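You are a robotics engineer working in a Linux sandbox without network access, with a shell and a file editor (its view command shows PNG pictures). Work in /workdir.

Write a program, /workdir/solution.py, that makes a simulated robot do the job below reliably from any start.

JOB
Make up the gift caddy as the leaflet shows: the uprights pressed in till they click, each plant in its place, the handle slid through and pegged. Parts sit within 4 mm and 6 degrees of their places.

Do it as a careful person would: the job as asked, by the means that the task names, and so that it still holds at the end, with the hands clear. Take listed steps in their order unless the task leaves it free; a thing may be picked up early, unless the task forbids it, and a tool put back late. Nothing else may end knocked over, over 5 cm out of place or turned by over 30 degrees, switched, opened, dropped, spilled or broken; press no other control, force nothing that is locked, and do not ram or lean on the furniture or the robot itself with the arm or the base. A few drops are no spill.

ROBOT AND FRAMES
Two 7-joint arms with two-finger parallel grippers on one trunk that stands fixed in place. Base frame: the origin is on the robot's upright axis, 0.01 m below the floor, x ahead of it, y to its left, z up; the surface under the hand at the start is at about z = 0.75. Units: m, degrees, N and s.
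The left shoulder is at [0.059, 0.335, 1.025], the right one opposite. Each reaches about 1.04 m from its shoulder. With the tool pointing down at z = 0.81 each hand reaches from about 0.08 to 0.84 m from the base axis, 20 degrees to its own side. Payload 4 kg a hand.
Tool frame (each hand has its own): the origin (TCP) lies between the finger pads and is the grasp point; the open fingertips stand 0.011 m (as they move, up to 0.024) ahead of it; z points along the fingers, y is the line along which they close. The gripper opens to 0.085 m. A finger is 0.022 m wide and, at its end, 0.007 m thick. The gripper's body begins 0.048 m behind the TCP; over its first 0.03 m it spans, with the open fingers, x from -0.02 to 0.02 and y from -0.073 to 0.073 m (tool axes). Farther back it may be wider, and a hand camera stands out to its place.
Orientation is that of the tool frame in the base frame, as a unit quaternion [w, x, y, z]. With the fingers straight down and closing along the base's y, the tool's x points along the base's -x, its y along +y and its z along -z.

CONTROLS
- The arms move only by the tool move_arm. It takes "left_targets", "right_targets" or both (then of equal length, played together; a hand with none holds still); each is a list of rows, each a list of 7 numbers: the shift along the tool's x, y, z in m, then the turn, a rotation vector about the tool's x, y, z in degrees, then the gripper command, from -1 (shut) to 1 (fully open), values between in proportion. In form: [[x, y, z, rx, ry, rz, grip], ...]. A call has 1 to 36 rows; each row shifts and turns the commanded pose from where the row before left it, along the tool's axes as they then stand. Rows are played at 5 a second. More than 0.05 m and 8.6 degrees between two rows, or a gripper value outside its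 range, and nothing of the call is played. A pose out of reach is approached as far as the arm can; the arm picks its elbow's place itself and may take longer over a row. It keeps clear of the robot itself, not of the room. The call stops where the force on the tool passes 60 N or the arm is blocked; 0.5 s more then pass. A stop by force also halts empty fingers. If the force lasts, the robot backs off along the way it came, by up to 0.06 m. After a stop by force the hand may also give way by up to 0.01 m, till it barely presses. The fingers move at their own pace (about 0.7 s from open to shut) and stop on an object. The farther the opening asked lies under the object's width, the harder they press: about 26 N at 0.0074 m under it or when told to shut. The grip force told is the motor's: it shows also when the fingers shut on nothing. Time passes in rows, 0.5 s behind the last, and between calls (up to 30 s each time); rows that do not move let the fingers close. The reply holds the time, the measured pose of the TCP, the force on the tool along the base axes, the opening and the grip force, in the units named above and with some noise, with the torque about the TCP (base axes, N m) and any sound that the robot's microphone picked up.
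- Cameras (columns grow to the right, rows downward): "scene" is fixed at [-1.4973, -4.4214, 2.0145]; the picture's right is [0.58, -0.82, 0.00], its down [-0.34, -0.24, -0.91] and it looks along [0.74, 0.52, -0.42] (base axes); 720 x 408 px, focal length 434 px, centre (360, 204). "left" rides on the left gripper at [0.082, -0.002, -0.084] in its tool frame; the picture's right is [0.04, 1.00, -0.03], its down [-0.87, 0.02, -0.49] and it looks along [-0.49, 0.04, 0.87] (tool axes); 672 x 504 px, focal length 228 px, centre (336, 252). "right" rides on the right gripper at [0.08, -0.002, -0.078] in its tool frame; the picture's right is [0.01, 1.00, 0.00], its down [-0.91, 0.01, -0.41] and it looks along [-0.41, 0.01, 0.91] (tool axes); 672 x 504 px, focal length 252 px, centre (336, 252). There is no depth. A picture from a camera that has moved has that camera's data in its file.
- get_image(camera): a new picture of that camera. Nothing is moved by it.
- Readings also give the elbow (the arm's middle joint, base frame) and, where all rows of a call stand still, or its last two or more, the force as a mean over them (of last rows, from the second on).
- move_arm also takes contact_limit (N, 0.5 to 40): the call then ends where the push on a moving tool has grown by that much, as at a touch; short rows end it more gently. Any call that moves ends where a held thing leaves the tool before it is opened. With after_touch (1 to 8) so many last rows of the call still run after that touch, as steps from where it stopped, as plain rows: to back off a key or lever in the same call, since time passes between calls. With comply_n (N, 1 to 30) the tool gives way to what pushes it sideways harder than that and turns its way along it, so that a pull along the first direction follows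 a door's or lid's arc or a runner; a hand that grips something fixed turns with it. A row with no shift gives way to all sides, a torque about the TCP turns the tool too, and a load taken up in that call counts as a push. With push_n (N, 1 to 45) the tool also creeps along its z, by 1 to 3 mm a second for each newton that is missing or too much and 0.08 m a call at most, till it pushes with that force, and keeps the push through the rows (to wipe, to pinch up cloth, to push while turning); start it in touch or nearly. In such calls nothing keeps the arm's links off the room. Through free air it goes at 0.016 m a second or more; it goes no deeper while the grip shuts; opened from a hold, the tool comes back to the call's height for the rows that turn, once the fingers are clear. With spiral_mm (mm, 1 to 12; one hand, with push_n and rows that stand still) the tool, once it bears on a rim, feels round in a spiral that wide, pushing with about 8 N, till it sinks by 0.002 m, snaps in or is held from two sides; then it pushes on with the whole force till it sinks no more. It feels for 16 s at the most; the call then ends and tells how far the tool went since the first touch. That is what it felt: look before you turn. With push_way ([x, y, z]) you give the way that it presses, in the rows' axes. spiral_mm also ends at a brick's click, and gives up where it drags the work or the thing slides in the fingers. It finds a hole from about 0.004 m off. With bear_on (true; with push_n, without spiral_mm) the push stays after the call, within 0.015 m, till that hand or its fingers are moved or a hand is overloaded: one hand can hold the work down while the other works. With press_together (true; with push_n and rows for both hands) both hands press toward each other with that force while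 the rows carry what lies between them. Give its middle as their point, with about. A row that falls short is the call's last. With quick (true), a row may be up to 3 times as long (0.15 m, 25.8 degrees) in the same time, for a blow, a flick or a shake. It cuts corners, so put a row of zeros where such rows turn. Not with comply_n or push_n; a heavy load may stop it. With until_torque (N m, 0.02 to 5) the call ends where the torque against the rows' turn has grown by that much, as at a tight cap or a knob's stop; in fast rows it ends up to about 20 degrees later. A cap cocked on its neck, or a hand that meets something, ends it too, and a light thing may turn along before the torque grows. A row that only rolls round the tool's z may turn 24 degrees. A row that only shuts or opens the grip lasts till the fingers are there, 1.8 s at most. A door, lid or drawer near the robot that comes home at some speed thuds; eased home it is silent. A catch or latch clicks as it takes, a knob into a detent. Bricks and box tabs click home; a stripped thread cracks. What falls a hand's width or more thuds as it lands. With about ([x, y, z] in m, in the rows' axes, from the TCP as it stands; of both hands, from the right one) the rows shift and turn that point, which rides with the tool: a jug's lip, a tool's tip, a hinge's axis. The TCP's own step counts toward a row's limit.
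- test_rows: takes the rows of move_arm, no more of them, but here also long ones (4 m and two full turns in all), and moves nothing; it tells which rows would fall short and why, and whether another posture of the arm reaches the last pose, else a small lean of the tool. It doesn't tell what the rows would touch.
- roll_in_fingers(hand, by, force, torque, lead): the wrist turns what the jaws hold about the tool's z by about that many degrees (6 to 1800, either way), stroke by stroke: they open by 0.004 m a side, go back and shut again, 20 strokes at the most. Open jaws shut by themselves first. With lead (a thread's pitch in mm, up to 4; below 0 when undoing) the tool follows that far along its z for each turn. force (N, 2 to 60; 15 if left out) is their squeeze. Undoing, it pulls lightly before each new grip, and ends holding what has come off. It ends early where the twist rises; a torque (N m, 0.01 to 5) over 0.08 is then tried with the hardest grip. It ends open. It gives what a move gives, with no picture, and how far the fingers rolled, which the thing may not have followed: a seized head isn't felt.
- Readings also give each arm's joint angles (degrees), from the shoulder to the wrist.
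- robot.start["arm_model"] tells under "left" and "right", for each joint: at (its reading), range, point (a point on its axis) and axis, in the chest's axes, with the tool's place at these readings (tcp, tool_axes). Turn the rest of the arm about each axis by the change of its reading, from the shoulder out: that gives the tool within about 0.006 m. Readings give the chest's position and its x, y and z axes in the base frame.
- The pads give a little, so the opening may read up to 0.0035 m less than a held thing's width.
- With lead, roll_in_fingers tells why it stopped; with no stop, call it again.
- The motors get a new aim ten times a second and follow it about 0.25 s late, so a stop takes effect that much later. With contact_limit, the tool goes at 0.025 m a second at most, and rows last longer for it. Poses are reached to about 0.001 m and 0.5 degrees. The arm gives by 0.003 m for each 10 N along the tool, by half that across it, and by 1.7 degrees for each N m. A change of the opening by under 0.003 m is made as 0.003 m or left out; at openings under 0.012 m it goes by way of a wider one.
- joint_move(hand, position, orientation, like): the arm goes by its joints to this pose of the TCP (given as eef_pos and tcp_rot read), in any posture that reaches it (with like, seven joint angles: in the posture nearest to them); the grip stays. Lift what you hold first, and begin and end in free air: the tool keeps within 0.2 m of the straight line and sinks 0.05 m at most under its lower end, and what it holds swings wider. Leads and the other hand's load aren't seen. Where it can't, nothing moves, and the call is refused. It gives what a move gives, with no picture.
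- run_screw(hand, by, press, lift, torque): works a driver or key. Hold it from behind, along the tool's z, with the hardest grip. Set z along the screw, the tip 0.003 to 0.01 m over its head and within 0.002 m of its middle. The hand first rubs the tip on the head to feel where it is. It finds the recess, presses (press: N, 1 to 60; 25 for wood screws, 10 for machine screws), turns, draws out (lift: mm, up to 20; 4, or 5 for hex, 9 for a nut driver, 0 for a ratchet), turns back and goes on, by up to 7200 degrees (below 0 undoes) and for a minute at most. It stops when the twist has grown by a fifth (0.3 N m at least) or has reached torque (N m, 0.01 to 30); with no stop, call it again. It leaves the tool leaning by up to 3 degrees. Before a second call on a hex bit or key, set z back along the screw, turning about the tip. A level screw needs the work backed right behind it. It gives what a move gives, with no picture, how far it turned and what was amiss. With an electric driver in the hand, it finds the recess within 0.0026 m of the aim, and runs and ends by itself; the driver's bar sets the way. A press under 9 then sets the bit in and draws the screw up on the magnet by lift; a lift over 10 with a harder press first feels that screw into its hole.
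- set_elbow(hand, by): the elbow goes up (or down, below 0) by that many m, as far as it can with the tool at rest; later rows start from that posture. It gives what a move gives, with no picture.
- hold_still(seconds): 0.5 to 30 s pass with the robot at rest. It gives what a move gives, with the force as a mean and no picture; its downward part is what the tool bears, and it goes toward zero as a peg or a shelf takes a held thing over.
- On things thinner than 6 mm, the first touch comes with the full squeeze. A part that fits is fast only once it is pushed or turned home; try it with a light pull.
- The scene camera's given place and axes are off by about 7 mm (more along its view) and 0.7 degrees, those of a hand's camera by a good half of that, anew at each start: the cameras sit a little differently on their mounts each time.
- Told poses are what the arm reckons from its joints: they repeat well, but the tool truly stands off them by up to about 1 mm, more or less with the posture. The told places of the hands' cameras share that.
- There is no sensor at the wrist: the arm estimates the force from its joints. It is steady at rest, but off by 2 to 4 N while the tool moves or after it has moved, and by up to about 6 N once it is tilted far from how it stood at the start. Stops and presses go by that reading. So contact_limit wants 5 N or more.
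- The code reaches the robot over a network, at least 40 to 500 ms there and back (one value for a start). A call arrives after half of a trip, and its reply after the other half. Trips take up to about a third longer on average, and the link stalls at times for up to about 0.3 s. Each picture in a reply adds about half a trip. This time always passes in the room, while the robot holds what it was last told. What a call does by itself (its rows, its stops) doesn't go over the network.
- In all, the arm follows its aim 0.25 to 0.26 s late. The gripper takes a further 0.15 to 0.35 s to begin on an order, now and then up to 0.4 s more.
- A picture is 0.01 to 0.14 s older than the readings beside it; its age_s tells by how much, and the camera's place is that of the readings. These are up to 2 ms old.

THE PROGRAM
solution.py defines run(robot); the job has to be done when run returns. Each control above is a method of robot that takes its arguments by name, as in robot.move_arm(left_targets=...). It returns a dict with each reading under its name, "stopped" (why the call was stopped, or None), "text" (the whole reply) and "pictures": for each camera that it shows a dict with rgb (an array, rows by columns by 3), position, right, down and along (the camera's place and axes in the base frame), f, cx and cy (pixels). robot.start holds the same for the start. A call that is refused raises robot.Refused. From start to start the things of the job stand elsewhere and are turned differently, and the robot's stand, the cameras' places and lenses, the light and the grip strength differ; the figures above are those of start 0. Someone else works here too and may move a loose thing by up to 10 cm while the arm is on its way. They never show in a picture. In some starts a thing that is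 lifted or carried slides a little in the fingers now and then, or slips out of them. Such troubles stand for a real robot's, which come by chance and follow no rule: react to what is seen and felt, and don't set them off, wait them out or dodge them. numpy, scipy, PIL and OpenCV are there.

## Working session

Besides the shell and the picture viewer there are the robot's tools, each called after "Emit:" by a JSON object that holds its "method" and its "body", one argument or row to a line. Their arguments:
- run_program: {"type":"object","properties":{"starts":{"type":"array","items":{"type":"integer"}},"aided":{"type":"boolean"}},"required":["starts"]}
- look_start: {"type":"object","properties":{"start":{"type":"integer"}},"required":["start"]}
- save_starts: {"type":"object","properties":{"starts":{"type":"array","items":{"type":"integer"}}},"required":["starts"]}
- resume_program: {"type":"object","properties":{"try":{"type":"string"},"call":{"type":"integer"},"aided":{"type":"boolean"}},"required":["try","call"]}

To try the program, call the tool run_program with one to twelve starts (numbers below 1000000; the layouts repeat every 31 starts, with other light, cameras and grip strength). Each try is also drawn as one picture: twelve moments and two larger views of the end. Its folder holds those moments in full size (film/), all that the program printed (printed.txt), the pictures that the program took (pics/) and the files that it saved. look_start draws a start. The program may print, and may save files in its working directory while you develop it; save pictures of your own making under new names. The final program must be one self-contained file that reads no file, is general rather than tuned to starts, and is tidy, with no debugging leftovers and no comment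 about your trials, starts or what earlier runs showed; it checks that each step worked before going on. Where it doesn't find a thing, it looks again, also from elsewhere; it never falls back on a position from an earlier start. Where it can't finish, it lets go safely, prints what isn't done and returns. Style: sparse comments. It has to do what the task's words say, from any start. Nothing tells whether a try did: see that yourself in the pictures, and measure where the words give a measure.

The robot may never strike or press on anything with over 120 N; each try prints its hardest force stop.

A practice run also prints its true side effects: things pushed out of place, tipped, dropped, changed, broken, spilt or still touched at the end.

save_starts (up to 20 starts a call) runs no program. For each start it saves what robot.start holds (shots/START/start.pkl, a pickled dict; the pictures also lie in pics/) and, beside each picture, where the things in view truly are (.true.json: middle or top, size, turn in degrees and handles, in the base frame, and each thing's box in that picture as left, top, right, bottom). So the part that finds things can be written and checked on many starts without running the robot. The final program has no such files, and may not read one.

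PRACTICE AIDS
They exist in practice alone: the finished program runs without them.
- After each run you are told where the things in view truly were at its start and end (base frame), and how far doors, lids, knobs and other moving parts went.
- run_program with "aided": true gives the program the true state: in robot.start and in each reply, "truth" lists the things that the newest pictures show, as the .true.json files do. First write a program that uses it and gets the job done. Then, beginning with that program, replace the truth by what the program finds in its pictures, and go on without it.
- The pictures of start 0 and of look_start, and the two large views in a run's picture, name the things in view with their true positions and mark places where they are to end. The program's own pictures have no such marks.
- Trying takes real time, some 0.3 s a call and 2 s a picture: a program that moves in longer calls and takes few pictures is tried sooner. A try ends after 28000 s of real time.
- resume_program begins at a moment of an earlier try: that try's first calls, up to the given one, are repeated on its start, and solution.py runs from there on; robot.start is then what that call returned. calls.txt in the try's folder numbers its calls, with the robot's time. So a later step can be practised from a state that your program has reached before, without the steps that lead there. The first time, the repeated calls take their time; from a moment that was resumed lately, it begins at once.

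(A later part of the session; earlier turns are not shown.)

```bash
cd /workdir/dev; cat p2b_parts.py p3_arm.py
```

```text
# ---------------------------------------------------------------- the kit's shapes, at their nominal size

def edge(p, q, m, n, crease, step):
    """Samples of an edge: point, tangent, both faces' normals, and whether it shows even as a mere crease."""
    count, span = max(int(dist(p, q) / step) + 1, min(int(dist(p, q) / step * 2.5), 8)), np.subtract(q, p)
    return [np.r_[p + span * t, unit(span), m, n, crease] for t in (np.arange(count) + 0.5) / count]


def loft(ring_a, ring_b, ends=(True, True), sides=True, creases=False, step=0.005):
    """The edges between two polygons. Seen from ring_b's side they run anticlockwise round a body, clockwise round a hole."""
    a, b = np.array(ring_a, float), np.array(ring_b, float)
    axis, walls = unit(b.mean(0) - a.mean(0)), unit(np.cross(np.roll(a, -1, 0) - a, b - a))
    rows = []
    for i in range(len(a)):
        rows += edge(a[i - 1], a[i], walls[i - 1], -axis, False, step) * ends[0]
        rows += edge(b[i - 1], b[i], walls[i - 1], axis, creases, step) * ends[1]
        rows += edge(a[i], b[i], walls[i - 1], walls[i], False, step) * sides
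    return np.array(rows)


def oblong(a, b, centre=(0, 0)):
    return np.array([(-a, -b), (a, -b), (a, b), (-a, b)]) + centre


def circle(radius, centre=(0, 0), count=24):
    t = np.arange(count) * 2 * np.pi / count
    return np.c_[np.cos(t), np.sin(t)] * radius * (1 + 3.3 / count ** 2) + centre


def prism(polygon, low, high, axis=2, **options):
    rings = [np.roll(np.c_[polygon, np.full(len(polygon), v)], axis + 1, 1) for v in (low, high)]
    return loft(*rings, **options)


class Shape:
    """`cover` is what of the solid is surely opaque, `core` are points well inside it, `turns` leave it the same."""

    def __init__(self, name, stuff, solid, outline, cover=None, core=(), turns=(np.eye(3),), grips=()):
        self.name, self.stuff, self.solid, self.outline = name, stuff, solid, np.concatenate(outline)
        self.cover, self.core, self.turns, self.grips = cover or solid, np.array(core), [frame(R=R) for R in turns], grips


class Grip:
    """The pads close along `across` on `spot`, and their tips reach `past` it. The tool leans about that line."""

    def __init__(self, spot, across, towards, lean, width, past, cost=0.0):
        self.spot, self.lean, self.width, self.past = np.array(spot), lean, width, past
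        self.axes = turn(across, lean) @ np.c_[np.cross(across, towards), across, towards]
        self.cost = cost + abs(lean) / 60

    def pose(self, scale):
        """The tool in the thing's frame."""
        return frame(self.spot * scale + (self.past - fingertip(self.width * scale)) * self.axes[:, 2], self.axes)


def corner(depth, lean):
    """How far a leaning fingertip may reach if its corner is to stay within `depth`."""
    return (depth - 0.011 * abs(np.sin(np.radians(lean)))) / np.cos(np.radians(lean))


def leans(*sizes):
    return sorted({s * size for size in sizes for s in (1, -1)})


def spins(count):
    return [turn(Z, k * 360 / count) for k in range(count)]


CADDY_TOP, POT_FLOOR, SLOT_X, SLOT_FLOOR = 0.040, 0.004, 0.1133, 0.0055
POT_X, POT_Y = 0.068, 0.044
UPRIGHT_TOP, WINDOW_Z, IN_HOLDER = 0.188, 0.160, 0.004
BAR_END, BAR_HOLE = 0.154, 0.133
PIN, PEG_TOP = 0.0267, 0.0432
RIM = dict(ends=(False, True), sides=False, creases=True)

CADDY = Shape(
    "caddy", "green", box((-0.128, -0.082, 0), (0.128, 0.082, CADDY_TOP)),
    [prism(oblong(0.128, 0.082), 0, CADDY_TOP, ends=(False, True), creases=True, step=0.007)]
    + [prism(circle(0.02635, (x, y))[::-1], 0, CADDY_TOP, step=0.01, **RIM) for x in (-POT_X, 0, POT_X) for y in (-POT_Y, POT_Y)]
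    + [prism(oblong(0.0063, 0.0285, (x, 0))[::-1], 0, CADDY_TOP, **RIM) for x in (-SLOT_X, SLOT_X)],
    core=list(itertools.product((-0.12, -0.1, -0.034, 0.034, 0.1, 0.12), (-0.074, 0.074), (0.037,))))
UPRIGHT = Shape(
    "upright", "wood", box((-0.006, -0.028, 0), (0.006, 0.028, 0.171)) + box((-0.006, -0.019, 0.171), (0.006, 0.019, UPRIGHT_TOP)),
    [prism([(-0.028, 0), (0.028, 0), (0.028, 0.171), (0.014, UPRIGHT_TOP), (-0.014, UPRIGHT_TOP), (-0.028, 0.171)],
           -0.006, 0.006, 0, step=0.004),
     prism(oblong(0.0085, 0.0105, (0, WINDOW_Z))[::-1], -0.006, 0.006, 0, sides=False, step=0.003)],
    union([box((-0.006, -0.028, 0), (0.006, 0.028, 0.1495)), box((-0.006, -0.014, 0.1705), (0.006, 0.014, UPRIGHT_TOP))]
          + [box((-0.006, s * 0.0085, 0.1495), (0.006, s * 0.028, 0.171)) for s in (1, -1)]),
    list(itertools.product((0,), (-0.018, 0.018), np.arange(0.05, 0.18, 0.02))), spins(2),
    [Grip((0, 0, 0.168), X, -Z, lean, 0.012, 0.024) for lean in leans(0, 12, 24, 36, 50)]
    + [Grip((0, 0, 0.156), Y, -Z, lean, 0.056, 0.016 if abs(lean) < 40 else 0.007, 0.4) for lean in leans(0, 12, 24, 36, 50, 65)])
BAR = Shape(
    "handle", "wood", box((-BAR_END, -0.008, -0.01), (BAR_END, 0.008, 0.01)),
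    [prism(oblong(0.008, 0.01), -BAR_END, BAR_END, 0, step=0.004)]
    + [prism(circle(0.00355, (x, 0), 12)[::-s], -s * 0.01, s * 0.01, **RIM) for x in (-BAR_HOLE, BAR_HOLE) for s in (1, -1)],
    None, np.outer(np.linspace(-0.145, 0.145, 16), X), spins(2) + [turn(X, 180), turn(Y, 180)],
    [Grip((-0.141, 0, 0), s * across, towards, lean, width, corner(depth, lean), cost)
     for across, towards, width, depth, cost in ((Y, -Z, 0.016, 0.007, 0.0), (Z, Y, 0.02, 0.0055, 1.0))
     for s in (1, -1) for lean in leans(0, 12, 24, 36)])
PEG = Shape(
    "peg", "red", drum(0.008, PIN, PEG_TOP) + drum(0.0028, 0, PIN),
    [prism(circle(0.008), PIN, PEG_TOP, step=0.0025), prism(circle(0.0028, count=12), 0.002, PIN, ends=(False, False), step=0.0025)],
    drum(0.0075, PIN, PEG_TOP), np.c_[circle(0.003, count=4), np.full(4, 0.035)], spins(24),
    [Grip((x, 0, 0.035), Y, -Z, lean, 0.016, 0.006, abs(x) * 50) for x in (-0.003, 0, 0.003) for lean in leans(0, 12, 24, 45)])
POT = loft(np.c_[circle(0.02025), np.zeros(24)], np.c_[circle(0.027), np.full(24, 0.052)], ends=(True, False), step=0.004)
WHITE, PURPLE, RED = PLANTS = [
    Shape(name, "plant", drum(0.023, 0, 0.03) + drum(0.028, 0.03, top - 0.015) + drum(0.023, 0.1, top), [POT], drum(0.027, 0.055, top - 0.01),
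          [(x, y, z) for x, y in circle(0.008, count=3) for z in (0.05, 0.065, 0.08)], spins(24),
          [Grip((0, 0, top - 0.04), Y, -Z, lean, 0.053, 0.02) for lean in leans(0, 12, 24, 36, 50)])
    for name, top in (("white heather", 0.1335), ("purple heather", 0.139), ("red cyclamen", 0.1175))]
PADS = Shape("pads", "plant", NOTHING, [
    edge(np.multiply(p, (1, s, 1)), np.multiply(q, (1, s, 1)), np.multiply(m, (1, s, 1)), X, True, 0.0015)
    for s in (1, -1) for p, q, m in [((0.011, 0.0440, -0.025), (0.011, 0.0440, 0.004), Y),
                                     ((0.011, 0.04925, -0.025), (0.011, 0.04925, -0.004), -Y),
                                     ((0.011, 0.0452, -0.0268), (0.011, 0.0482, -0.0268), Z),
                                     ((-0.011, 0.0426, -0.02), (-0.011, 0.0426, 0.005), -Y),
                                     ((-0.006, 0.0426, 0.0104), (0.006, 0.0426, 0.0104), Z)]])
LEAN = turn(Y, 29.5)
SHEET = prism(oblong(0.21, 0.146, (0, 0.146)), 0, 0.002, 0, step=0.01)
SHEET[:, :12] = (SHEET[:, :12].reshape(-1, 3) @ LEAN.T).reshape(-1, 12)
LEAFLET = Shape("leaflet", "paper", box((0, -0.213, -0.004), (0.006, 0.213, 0.298)).at(frame(R=LEAN)), [SHEET], NOTHING)


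class Thing:
    def __init__(self, shape, pose, scale=1.0):
        self.shape, self.pose, self.scale = shape, pose, scale

    @property
    def solid(self):
        return self.shape.solid.at(self.pose, self.scale)

    def near(self, point, radius):
        """The same thing with only that part of its outline."""
        shape = copy(self.shape)
        shape.outline = shape.outline[np.linalg.norm(carry(self.pose, shape.outline[:, :3] * self.scale) - point, axis=1) < radius]
        return Thing(shape, self.pose, self.scale)

    def point(self, *local):
        return carry(self.pose, np.multiply(local, self.scale))


# ---------------------------------------------------------------- finding things

def hull(views, stuff, points, cover=NOTHING):
    """Near 1 where the views agree on that stuff and none looks through to the bench."""
    yes, seen, solid = 0.0, 0.1, 1.0
    for view in views:
        pixels, masks = view.project(points), view.masks
        weight = sample(view.clear, pixels) * np.minimum(0.55 / np.linalg.norm(points - view.eye, axis=-1), 1) ** 2
        weight *= ~cover.hides(view.eye, points, 0.004)
        if stuff == "wood":
            weight *= view.on_level(pixels, 0.74)[..., 0] < WALL
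        others = {"paper": ["bench"], "wood": ["bench", "pale", "green"]}.get(stuff, ["bench", "pale"])
        yes, seen = yes + weight * sample(masks[stuff], pixels), seen + weight
        solid = solid * (1 - 0.6 * weight * sample(np.max([masks[o] for o in others], 0) * (1 - masks[stuff]), pixels))
    return (solid * np.minimum(1.3 * yes / seen, 1)).astype(np.float32)


def search(views, stuff, solid, levels, table, yaws=(0,), count=1, apart=0.03, area=BENCH, cover=NOTHING, step=0.003):
    """Slides a solid over the bench; returns the best places as (score, pose)."""
    radius = (np.abs(solid.centre[:, :2]).sum(1) + np.linalg.norm(solid.half, axis=1) + solid.radius).max() + 0.02
    radius = np.ceil(radius / step) * step
    slices = [hull(views, stuff, ground(*area, step, table + z), cover) for z in levels]
    best, best_yaw = np.full(slices[0].shape, -1.0), np.zeros(slices[0].shape)
    for yaw in yaws:
        score = 0
        for z, seen in zip(levels, slices):
            d = solid.at(frame(R=turn(Z, yaw))).distance(ground((-radius,) * 2, (radius + step / 2,) * 2, step, z))
            inside, outside = d < 0.001, (d > 0.005) & (d < 0.015)
            score = score + cv2.filter2D(seen, -1, (inside / inside.sum() - outside / outside.sum()).astype(np.float32),
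                                         borderType=cv2.BORDER_CONSTANT) / len(levels)
        best_yaw[score > best], best = yaw, np.maximum(best, score)
    grid, found = ground(*area, step, table), []
    for _ in range(count):
        k = np.unravel_index(best.argmax(), best.shape)
        found.append((float(best[k]), frame(grid[k], turn(Z, best_yaw[k]))))
        best[np.linalg.norm(grid - grid[k], axis=-1) < apart] = -1
    return found


class Edges:
    """Where a view shows a thing's edges, searched within `reach` pixels of where they should be."""

    def __init__(self, view, thing, reach, cover=NOTHING):
        outline, T = thing.shape.outline, thing.pose
        points = carry(T, outline[:, :3] * thing.scale)
        tangent, m, n = (outline[:, k:k + 3] @ T[:3, :3].T for k in (3, 6, 9))
        sight = unit(view.eye - points)
        facing = np.stack([(m * sight).sum(1), (n * sight).sum(1)])
        keep = np.flatnonzero((facing.max(0) > 0) & ((facing.min(0) < 0) | (outline[:, 12] > 0))
                              & (np.abs((tangent * sight).sum(1)) < 0.97)
                              & ((sample(view.clear, view.project(points)) > 0.9) | (thing.shape is PADS)))
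        outward = unit(m + n)[keep]
        keep = keep[~(cover + thing.shape.cover.at(T, thing.scale)).hides(view.eye, points[keep] + 0.0005 * outward)]
        pixels = view.project(points[keep])
        along = unit(view.project(points[keep] + 0.001 * tangent[keep]) - pixels)
        normal = along[:, ::-1] * (1, -1)
        body = np.where(outline[keep, 12:] > 0, m[keep], (m + n)[keep])
        normal *= np.sign((normal * (view.project(points[keep] + 0.0003 * body) - pixels)).sum(1, keepdims=True) + 1e-9)

        offsets = np.arange(-reach - 3, reach + 3.1, 0.5)
        spots = pixels[:, None] + offsets[:, None] * normal[:, None]
        strip = np.mean([sample(view.smooth, spots + t * along[:, None]) for t in (-1, 0, 1)], 0)
        slope = np.linalg.norm(strip[:, 6:-4] - strip[:, 4:-6], axis=-1)
        slope = np.pad(slope, ((0, 0), (5, 5)))
        like = sample(view.masks[thing.shape.stuff], spots)
        inner, outer = np.roll(like, 5, 1), np.roll(like, -6, 1)
        peak = (slope >= np.roll(slope, 1, 1)) & (slope >= np.roll(slope, -1, 1)) & (np.abs(offsets) <= reach)
        score = peak * np.sqrt(slope) * (0.1 + inner) * (1.3 - outer) * np.exp(-(offsets / reach) ** 2)
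        k, rows = score.argmax(1).clip(1, len(offsets) - 2), np.arange(len(keep))
        before, at, after = (slope[rows, k + d] for d in (-1, 0, 1))
        shift = offsets[k] + np.clip(0.25 * (after - before) / np.maximum(2 * at - before - after, 1e-6), -0.5, 0.5)
        good = (score[rows, k] > 0) & (at > 2.5) & view.framed(pixels + shift[:, None] * normal, 4)
        self.view, self.expected = view, len(keep)
        self.local, self.normal = outline[keep[good], :3], normal[good]
        self.target = ((pixels * normal).sum(1) + shift)[good]
        self.weight = np.minimum(at / 10, 1)[good] ** 0.5 * (0.4 + 0.6 * inner[rows, k][good])

    def misses(self, pose, scale):
        return (self.view.project(carry(pose, self.local * scale)) * self.normal).sum(1) - self.target


def nudge(x):
    """A frame from a shift in mm and a turn in degrees."""
    return frame(np.multiply(x[:3], 0.001), turn(x[3:6], 1))


def solve(residuals, play, spread, start):
    """Robust least squares; `play` is how far each unknown may plausibly be from zero."""
    play = np.array(play, float) + 1e-9
    x = start / play
    for _ in range(5):
        r = residuals(x * play)
        J = np.stack([(residuals((x + 0.01 * e) * play) - r) / 0.01 for e in np.eye(len(x))], 1)
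        w = 0.25 / (spread ** 2 + r ** 2)
        H = J.T @ (J * w[:, None]) + np.eye(len(x))
        x = x - np.linalg.solve(H, J.T @ (w * r) + x)
    return x * play, np.sqrt(np.diag(np.linalg.inv(H))) * play


ON_BENCH = (20, 20, 0.2, 0.05, 0.05, 10)


def fit(views, thing, play=ON_BENCH, reaches=(8, 4, 2), cover=NOTHING, axes=None, stretch=0.0):
    """Moves the thing onto its edges in the views. Returns the share of its outline that was found there."""
    first, scale = thing.pose, thing.scale
    axes = frame(first[:3, 3]) if axes is None else axes

    def pose(x):
        return axes @ nudge(x) @ inv(axes) @ first

    x = np.zeros(7)
    for reach in reaches:
        edges = [Edges(view, thing, reach, cover) for view in views]
        if sum(len(e.local) for e in edges) < 8:
            return 0.0
        x, thing.doubt = solve(lambda x: np.concatenate([e.misses(pose(x), scale + x[6]) * e.weight for e in edges]),
                               [*play, stretch], reach / 6, x)
        thing.pose, thing.scale = pose(x), scale + x[6]
    return sum((np.abs(e.misses(thing.pose, thing.scale)) < 0.8).sum() for e in edges) / sum(e.expected for e in edges)


def register(view, thing, cover):
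    """Takes out what is left of a view's error near a thing whose place is known."""
    seen = copy(thing)
    middle = carry(thing.pose, thing.shape.outline[:, :3].mean(0) * thing.scale)
    if fit([view], seen, (1.2, 1.2, 1.2, 0.1, 0.1, 0.1), (4, 2), cover, frame(middle)) > 0.4:
        view.told = thing.pose @ inv(seen.pose) @ view.told


def find_mount(views):
    """Shifts a camera till the open fingers are where it sees them."""
    view, ticks = views[0], np.arange(-0.015, 0.0151, 0.001)
    grey = cv2.GaussianBlur(np.median([v.smooth.mean(-1) for v in views], 0), (0, 0), 1.2)
    shifts = np.array(list(itertools.product(ticks[5:-5], ticks[5:-5], ticks)))
    contrast = 0
    for side in (1, -1):
        points = carry(view.tool, PADS.outline[:, :3] + side * 0.001 * PADS.outline[:, 6:9])
        contrast += side * np.log(sample(grey, view.project(points - (shifts @ view.camera[:3, :3].T)[:, None])) + 4).sum(1)
    view.lens.correction = view.lens.correction @ frame(shifts[contrast.argmax()])


def settle(views, things, table, reaches):
    """Adjusts the cameras' mounts, the kit's size and the things on the bench together; returns the bench's height."""
    lenses = list(dict.fromkeys(v.lens for v in views))
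    mounts, poses, scale = [lens.correction for lens in lenses], [t.pose for t in things], things[0].scale

    def apply(x):
        moves = x[2:].reshape(-1, 6)
        for lens, mount, move in zip(lenses, mounts, moves):
            lens.correction = mount @ nudge(move)
        for thing, pose, move in zip(things, poses, moves[len(lenses):]):
            thing.scale = scale + x[1]
            at = np.r_[pose[:2, 3], table + x[0] / 1000 + (pose[2, 3] - table) * thing.scale / scale]
            thing.pose = frame(at) @ nudge(move) @ frame(R=pose[:3, :3])

    def residuals(x):
        apply(x)
        return np.concatenate([e.misses(t.pose, t.scale) * e.weight for t, e in edges])

    play = [5, 0.03] + [3, 3, 3, 0.5, 0.5, 0.5] * len(lenses)
    play += [p for t in things for p in (5, 5, 0.1, *[1 if t.shape is UPRIGHT else 0.03] * 2, 3)]
    x = np.zeros(len(play))
    for reach in reaches:
        edges = [(t, Edges(v, t, reach, union(o.solid for o in things if o is not t))) for t in things for v in views]
        edges += [(t, Edges(v, t, min(reach, 4))) for v in views for t in [Thing(PADS, v.tool)]]
        edges = [(t, e) for t, e in edges if len(e.local)]
        x = solve(residuals, play, reach / 6, x)[0]
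        apply(x)
    return table + x[0] / 1000


# ---------------------------------------------------------------- the arms

class Trouble(Exception):
    """A step didn't go as planned."""


class Arm:
    def __init__(self, rig, name):
        self.rig, self.name = rig, name
        start = rig.reply
        axes = np.array(start["chest axes"], float).T
        self.shoulder = np.array(start["chest position"]) + axes @ np.array([0.059, 0.333 * SIDE[name], 0.0])
        self.chain = Chain(SIDE[name], self.shoulder)
        self.aim = self.pose
        self.opening = float(np.clip(self.width, 0, OPEN))
        self.lens = Lens()
        self.mounts = []
        self.held = self.hold = None

    def reading(self, key):
        return self.rig.reply[f"{self.name}_{key}"]

    @property
    def pose(self):
        w, x, y, z = self.reading("tcp_rot")
        return frame(self.reading("eef_pos"), Rotation.from_quat([x, y, z, w]).as_matrix())

    @property
    def width(self):
        return float(self.reading("grip_width"))

    @property
    def force(self):
        return np.array(self.reading("contact_force"), float)

    @property
    def told_mount(self):
        mounts = np.array(self.mounts)
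        return frame(mounts[:, :3, 3].mean(0), Rotation.from_matrix(mounts[:, :3, :3]).mean().as_matrix())

    @property
    def mount(self):
        return self.told_mount @ self.lens.correction

    @property
    def joints(self):
        return np.array(self.reading("joint angles"), float)

    @property
    def squeeze(self):
        return float(self.reading("grip_force"))

    def solid(self):
        T, elbow = self.pose, np.array(self.reading("elbow"))
        wrist = carry(T, (0, 0, -WRIST_TO_TCP))
        return ((hand_solid(self.width) + HAND_CAMERAS).at(T) + rod(wrist, elbow, 0.056)
                + rod(elbow, self.shoulder, 0.056) + rod(self.shoulder, self.shoulder - 0.3 * Z, 0.056))

    def rows(self, poses):
        rows, last = [], self.aim
        for T in poses:
            step = inv(last) @ T
            rows.append([float(v) for v in (*step[:3, 3], *rotvec(step[:3, :3]), 2 * self.opening / OPEN - 1)])
            last = T
        return rows

    def play(self, poses, loaded=False, **options):
        """Runs through the poses; returns why it stopped early, or None."""
        for i in range(0, len(poses), 36):
            part = poses[i:i + 36]
            reply = self.rig.call("move_arm", **{f"{self.name}_targets": self.rows(part)}, **options)
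            short = next((f"{k}: {v}" for k, v in reply.items() if "out of reach" in k), None)
            why = reply["stopped"] or short
            off = inv(part[-1]) @ self.pose
            if why or (not loaded and (dist(off[:3, 3]) > 0.003 or dist(rotvec(off[:3, :3])) > 1.5)):
                self.aim = self.pose
            else:
                self.aim = part[-1] @ frame(off[:3, 3] * 0.2 * (not loaded), turn(rotvec(off[:3, :3]), 0.2 * (not loaded)))
            if why:
                return why
        return None

    def line(self, goal, step=0.04, degrees=7.0, **options):
        return self.play(blend(self.aim, goal, step, degrees), **options)

    def shift(self, by, step=0.04, **options):
        return self.line(shifted(self.aim, by), step, **options)

    def poise(self, goal, tip):
        """Goes to a pose and takes out the arm's lag, as judged at `tip` (tool frame)."""
        why = self.line(goal @ inv(self.pose) @ self.aim, 0.02, 4.0, loaded=True)
        for _ in range(3):
            if why or dist(carry(goal, tip), carry(self.pose, tip)) < 0.0003:
                break
            why = self.play([goal @ inv(self.pose) @ self.aim] * 2, loaded=True)
        return why

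    def take(self, thing):
        self.held, self.hold = thing, thing and inv(self.pose) @ thing.pose

    def balls(self):
        hand = hand_balls(round(self.width * 1000), 0.025)
        load = self.held.shape.solid.at(self.hold, self.held.scale).balls(0.025) if self.held else (hand[0][:0], hand[1][:0])
        return np.r_[hand[0], load[0]], np.r_[hand[1], load[1]]

    def rest(self, rows=1, **options):
        return self.play([self.aim] * rows, **options)

    def grip(self, opening, **options):
        self.opening = float(np.clip(opening, 0, OPEN))
        self.rest(2, **options)
        return self.width

    def snug(self, least):
        """Closes step by step till the pads just hold."""
        while self.squeeze < 11 and self.opening > least:
            self.grip(self.opening - 0.0035)

    def swing_to(self, goal, joints):
        """Goes by the joints; returns why it didn't get there, or None."""
        x, y, z, w = Rotation.from_matrix(goal[:3, :3]).as_quat()
        try:
            reply = self.rig.call("joint_move", hand=self.name, position=[float(v) for v in goal[:3, 3]],
                                  orientation=[float(v) for v in (w, x, y, z)], like=[float(v) for v in joints])
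        except self.rig.robot.Refused as refusal:
            return f"refused: {refusal}"
        off = inv(goal) @ self.pose
        arrived = not reply["stopped"] and dist(off[:3, 3]) < 0.004 and dist(rotvec(off[:3, :3])) < 2
        self.aim = goal if arrived else self.pose
        return reply["stopped"]

    def reaches(self, poses):
        """Asks the robot whether it can follow the poses."""
        keep = np.unique(np.linspace(-1, len(poses) - 1, min(len(poses), 30) + 1).round().astype(int))[1:]
        try:
            reply = self.rig.robot.test_rows(**{f"{self.name}_targets": self.rows([poses[i] for i in keep])})
        except self.rig.robot.Refused:
            return True
        return not any("fall short" in key for key in reply)

    def snap(self):
        picture = self.rig.call("get_image", camera=self.name)["pictures"][self.name]
        return self.view_of(picture)

    def view_of(self, picture):
        U, _, V = np.linalg.svd(np.c_[picture["right"], picture["down"], picture["along"]])
        told = frame(picture["position"], U @ V)
        self.mounts.append(inv(self.pose) @ told)
        tool = told @ inv(self.told_mount)
        blind = hand_solid(self.width).at(tool) + self.rig.arms[OTHER[self.name]].solid()
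        return View(self.lens, picture, told, tool, blind)


class Rig:
    def __init__(self, robot):
        self.robot, self.reply = robot, dict(robot.start)
        self.heard = []
        self.arms = {hand: Arm(self, hand) for hand in HANDS}

    @property
    def clicked(self):
        return any("snap" in sound or "click" in sound for sound in self.heard)

    def call(self, control, **arguments):
        reply = getattr(self.robot, control)(**arguments)
        self.reply.update(reply)
        for arm in self.arms.values():
            if arm.held:
                arm.held.pose = arm.pose @ arm.hold
        self.heard += [str(reply["heard"])] if reply.get("heard") else []
        return reply
```

```bash
cd /workdir/dev; cat p4_scene.py
```

```text
# ---------------------------------------------------------------- the scene

class Seat:
    """A place in the caddy, in its frame; the front faces -y."""

    def __init__(self, step, shape, *at):
        self.step, self.shape, self.at, self.filled = step, shape, np.array(at), False


def leaflet_steps():
    bar = SLOT_FLOOR + WINDOW_Z
    return ([Seat(2, UPRIGHT, x, 0, SLOT_FLOOR) for x in (-SLOT_X, SLOT_X)]
            + [Seat(3, plant, k * POT_X, POT_Y, POT_FLOOR) for k, plant in zip((-1, 0, 1), (WHITE, RED, PURPLE))]
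            + [Seat(4, plant, k * POT_X, -POT_Y, POT_FLOOR) for k, plant in zip((-1, 0, 1), (PURPLE, RED, WHITE))]
            + [Seat(5, BAR, 0, 0, bar)]
            + [Seat(6, PEG, x, 0, bar + 0.01 - PIN) for x in (-BAR_HOLE, BAR_HOLE)])


def solid_of(things, *but):
    return union(t.solid for t in things if t not in but)


def share(views, thing, stuff, cover):
    """How much of the thing's core looks like that stuff, and how many sightings that rests on."""
    points, yes, seen = carry(thing.pose, thing.shape.core * thing.scale), 0.0, 1e-6
    for view in views:
        pixels = view.project(points)
        open_ = sample(view.clear, pixels) * ~cover.hides(view.eye, points, 0.004)
        yes, seen = yes + (open_ * sample(view.masks[stuff], pixels)).sum(), seen + open_.sum()
    return yes / seen, seen / len(points)


def plant_kind(views, plant, cover):
    def tone(z):
        points = carry(plant.pose, np.c_[np.r_[circle(0.004, count=6), circle(0.01, count=12)], np.full(18, z)] * plant.scale)
        seen = [(tones(sample(v.smooth, v.project(points))) - v.lens.cast)[
            (sample(v.clear, v.project(points)) > 0.9) & ~cover.hides(v.eye, points)] for v in views]
        return np.median(np.concatenate(seen + [np.zeros((1, 3))]), 0)

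    leaves, crown = tone(0.075), tone(0.105)
    if crown[0] < 0.17:
        return WHITE
    return RED if crown[0] - crown[1] > 0.45 or crown[0] - leaves[0] > 0.5 else PURPLE


class Scene:
    """What is known about the bench."""

    def __init__(self):
        self.table, self.scale = 0.745, 1.0
        self.caddy = self.leaflet = None
        self.loose, self.clutter, self.seats = [], NOTHING, leaflet_steps()

    def place(self, seat):
        return self.caddy.pose @ frame(seat.at * self.scale)

    def part(self, seat):
        return Thing(seat.shape, self.place(seat), self.scale)

    @property
    def fitted(self):
        return [self.part(seat) for seat in self.seats if seat.filled]

    def cover(self, *but):
        return union(t.shape.cover.at(t.pose, t.scale) for t in [self.caddy, *self.loose, *self.fitted] if t not in but)

    def obstacles(self, *but):
        if self.caddy is None:
            return box((0.3, -1, 0), (1.2, 1, self.table + 0.22)) + box((0.86, -0.6, 0), (1.2, 0.3, self.table + 0.32))
        room = box((0.2, -2, 0), (2, 2, self.table)) + box((WALL + 0.06, -2, 0), (2, 2, 2))
        return room + self.clutter + solid_of([self.caddy, self.leaflet, *self.loose, *self.fitted], *but)

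    def read(self, views):
        """Finds everything in views that cover the bench."""
        first = self.caddy is None
        if first:
            balance(views, self.table)
            for lens in dict.fromkeys(v.lens for v in views):
                find_mount([v for v in views if v.lens is lens])
        self.loose = []
        self.find_caddy(views, first)
        self.find_leaflet(views)
        self.find_wood(views)
        if first:
            self.table = settle(views, [self.caddy, *self.loose], self.table, (3, 2))
            self.scale = self.caddy.scale
        self.find_plants(views)
        self.find_pegs(views)
        self.find_clutter(views)

    def wanted(self, *shapes):
        return sum(seat.shape in shapes and not seat.filled for seat in self.seats)

    def find_caddy(self, views, first):
        if not first and fit(views, self.caddy, cover=self.cover(self.caddy)) > 0.6:
            return
        _, pose = search(views, "green", CADDY.solid.at(frame(), self.scale), [0.037], self.table, range(0, 180, 4), step=0.004)[0]
        caddy = Thing(CADDY, pose, self.scale)
        if first:
            fit(views, caddy, (20, 20, 10, 0.03, 0.03, 10), (14, 8), stretch=0.05)
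            self.table = settle(views, [caddy], caddy.pose[2, 3], (8, 4, 2))
            self.scale = caddy.scale
            wrong_way = pose[0, 1] < 0
        else:
            wrong_way = pose[:3, 0] @ self.caddy.pose[:3, 0] < 0
        caddy.pose = caddy.pose @ frame(R=turn(Z, 180 * wrong_way))
        self.caddy, before = caddy, self.caddy
        if fit(views, caddy, reaches=(10, 5, 2), cover=self.cover(caddy)) < 0.5:
            self.caddy = before
            raise Trouble("the caddy isn't in sight")

    def find_leaflet(self, views):
        _, pose = search(views, "paper", box((0.005, -0.21, 0), (0.03, 0.21, 0.1)), [0.015], self.table, range(-45, 46, 3),
                         area=((0.6, -0.65), (1.05, 0.4)), step=0.004)[0]
        tries = [Thing(LEAFLET, pose @ frame((-back, 0, 0.004))) for back in (0, 0.03, 0.06, 0.09)]
        self.leaflet = max(tries, key=lambda t: fit(views, t, (20, 20, 1, 0.03, 1, 10), (20, 12, 6, 3, 2), self.cover(), t.pose, 0.06))
        self.leaflet.q = fit(views, self.leaflet, reaches=(2,))

    def keep(self, found, count, least, apart):
        """Takes the best of the (quality, thing) pairs that lie apart."""
        kept = []
        for quality, thing in sorted(found, key=lambda pair: -pair[0]):
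            middle = thing.solid.centre[0]
            if quality > least and len(kept) < count and all(dist(middle, k.solid.centre[0]) > apart for k in kept):
                kept.append(thing)
                thing.q = quality
        self.loose += kept
        return kept

    def find_wood(self, views):
        s, cover, found = self.scale, self.cover(), []
        for score, pose in search(views, "wood", drum(0.022, 0, 0.2), [0.135 * s, 0.176 * s], self.table, count=6, apart=0.04):
            if score > 0.15 and solid_of(self.fitted).distance(pose[:3, 3] + 0.14 * Z) > 0.015:
                for yaw in range(0, 180, 20):
                    upright = Thing(UPRIGHT, frame(pose[:3, 3] + IN_HOLDER * s * Z, turn(Z, yaw)), s)
                    found.append((fit(views, upright, (20, 20, 0.2, 1, 1, 15), (10, 6, 3, 2), cover), upright))
        self.ups = sorted(round(float(f[0]), 2) for f in found)[::-1]
        self.keep(found, self.wanted(UPRIGHT), 0.5, 0.03)
        cover, found = self.cover(), []
        for _, pose in search(views, "wood", BAR.solid.at(frame(0.01 * s * Z), s), [0.016], self.table, range(0, 180, 2),
                              2, 0.05, cover=cover) * bool(self.wanted(BAR)):
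            for roll, height in ((0, 0.01), (90, 0.008)):
                bar = Thing(BAR, shifted(pose, height * s * Z) @ frame(R=turn(X, roll)), s)
                found.append((fit(views, bar, cover=cover), bar))
        self.keep(found, self.wanted(BAR), 0.55, 0)

    def find_plants(self, views):
        cover = self.cover() + self.leaflet.solid
        found = search(views, "plant", RED.solid.at(frame(), self.scale), [0.02, 0.05, 0.085], self.table, count=8, apart=0.045, cover=cover)
        self.scores = [round(f[0], 2) for f in found]
        plants = self.keep([(score, Thing(PURPLE, pose, self.scale)) for score, pose in found
                            if self.caddy.solid.distance(pose[:3, 3]) > 0.01], self.wanted(*PLANTS), 0.42, 0.045)
        for plant in plants:
            fit(views, plant, (5, 5, 0.1, 0.03, 0.03, 0), (4, 3, 2), self.cover(plant))
            plant.shape = plant_kind(views, plant, self.cover(plant))

    def find_pegs(self, views):
        cover, found = self.cover() + self.leaflet.solid, []
        for score, pose in search(views, "red", PEG.solid.at(frame(), self.scale), [0.035 * self.scale], self.table, count=6,
                                  apart=0.02, area=(BENCH[0], (0.95, 0.42)), cover=cover, step=0.002):
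            peg = Thing(PEG, pose, self.scale)
            if score > 0.25 and self.obstacles().distance(peg.point(0, 0, 0.035)) > 0.004:
                found.append((score * fit(views, peg, (5, 5, 0.1, 0.03, 0.03, 0), (4, 3, 2), cover), peg))
        self.pegs = sorted(round(f[0], 2) for f in found)
        self.keep(found, self.wanted(PEG), 0.2, 0.016)

    def find_clutter(self, views):
        """Boxes round the wooden things that are no part of the job."""
        self.clutter, known = NOTHING, solid_of([self.caddy, *self.loose, *self.fitted])
        for low, top in ((0.012, 0.029), (0.04, 0.06)):
            grid = ground(*BENCH, 0.005, self.table + low)
            taken = (hull(views, "wood", grid, known) > 0.45) & (known.distance(grid) > 0.008)
            count, labels = cv2.connectedComponents(cv2.morphologyEx(taken.astype(np.uint8), cv2.MORPH_OPEN, np.ones((3, 3))))
            for label in range(1, count):
                centre, size, yaw = cv2.minAreaRect(grid[labels == label][:, :2].astype(np.float32))
                self.clutter += Solid((*centre, self.table + top / 2), turn(Z, yaw), np.r_[np.add(size, 0.006), top] / 2, 0.0)
```

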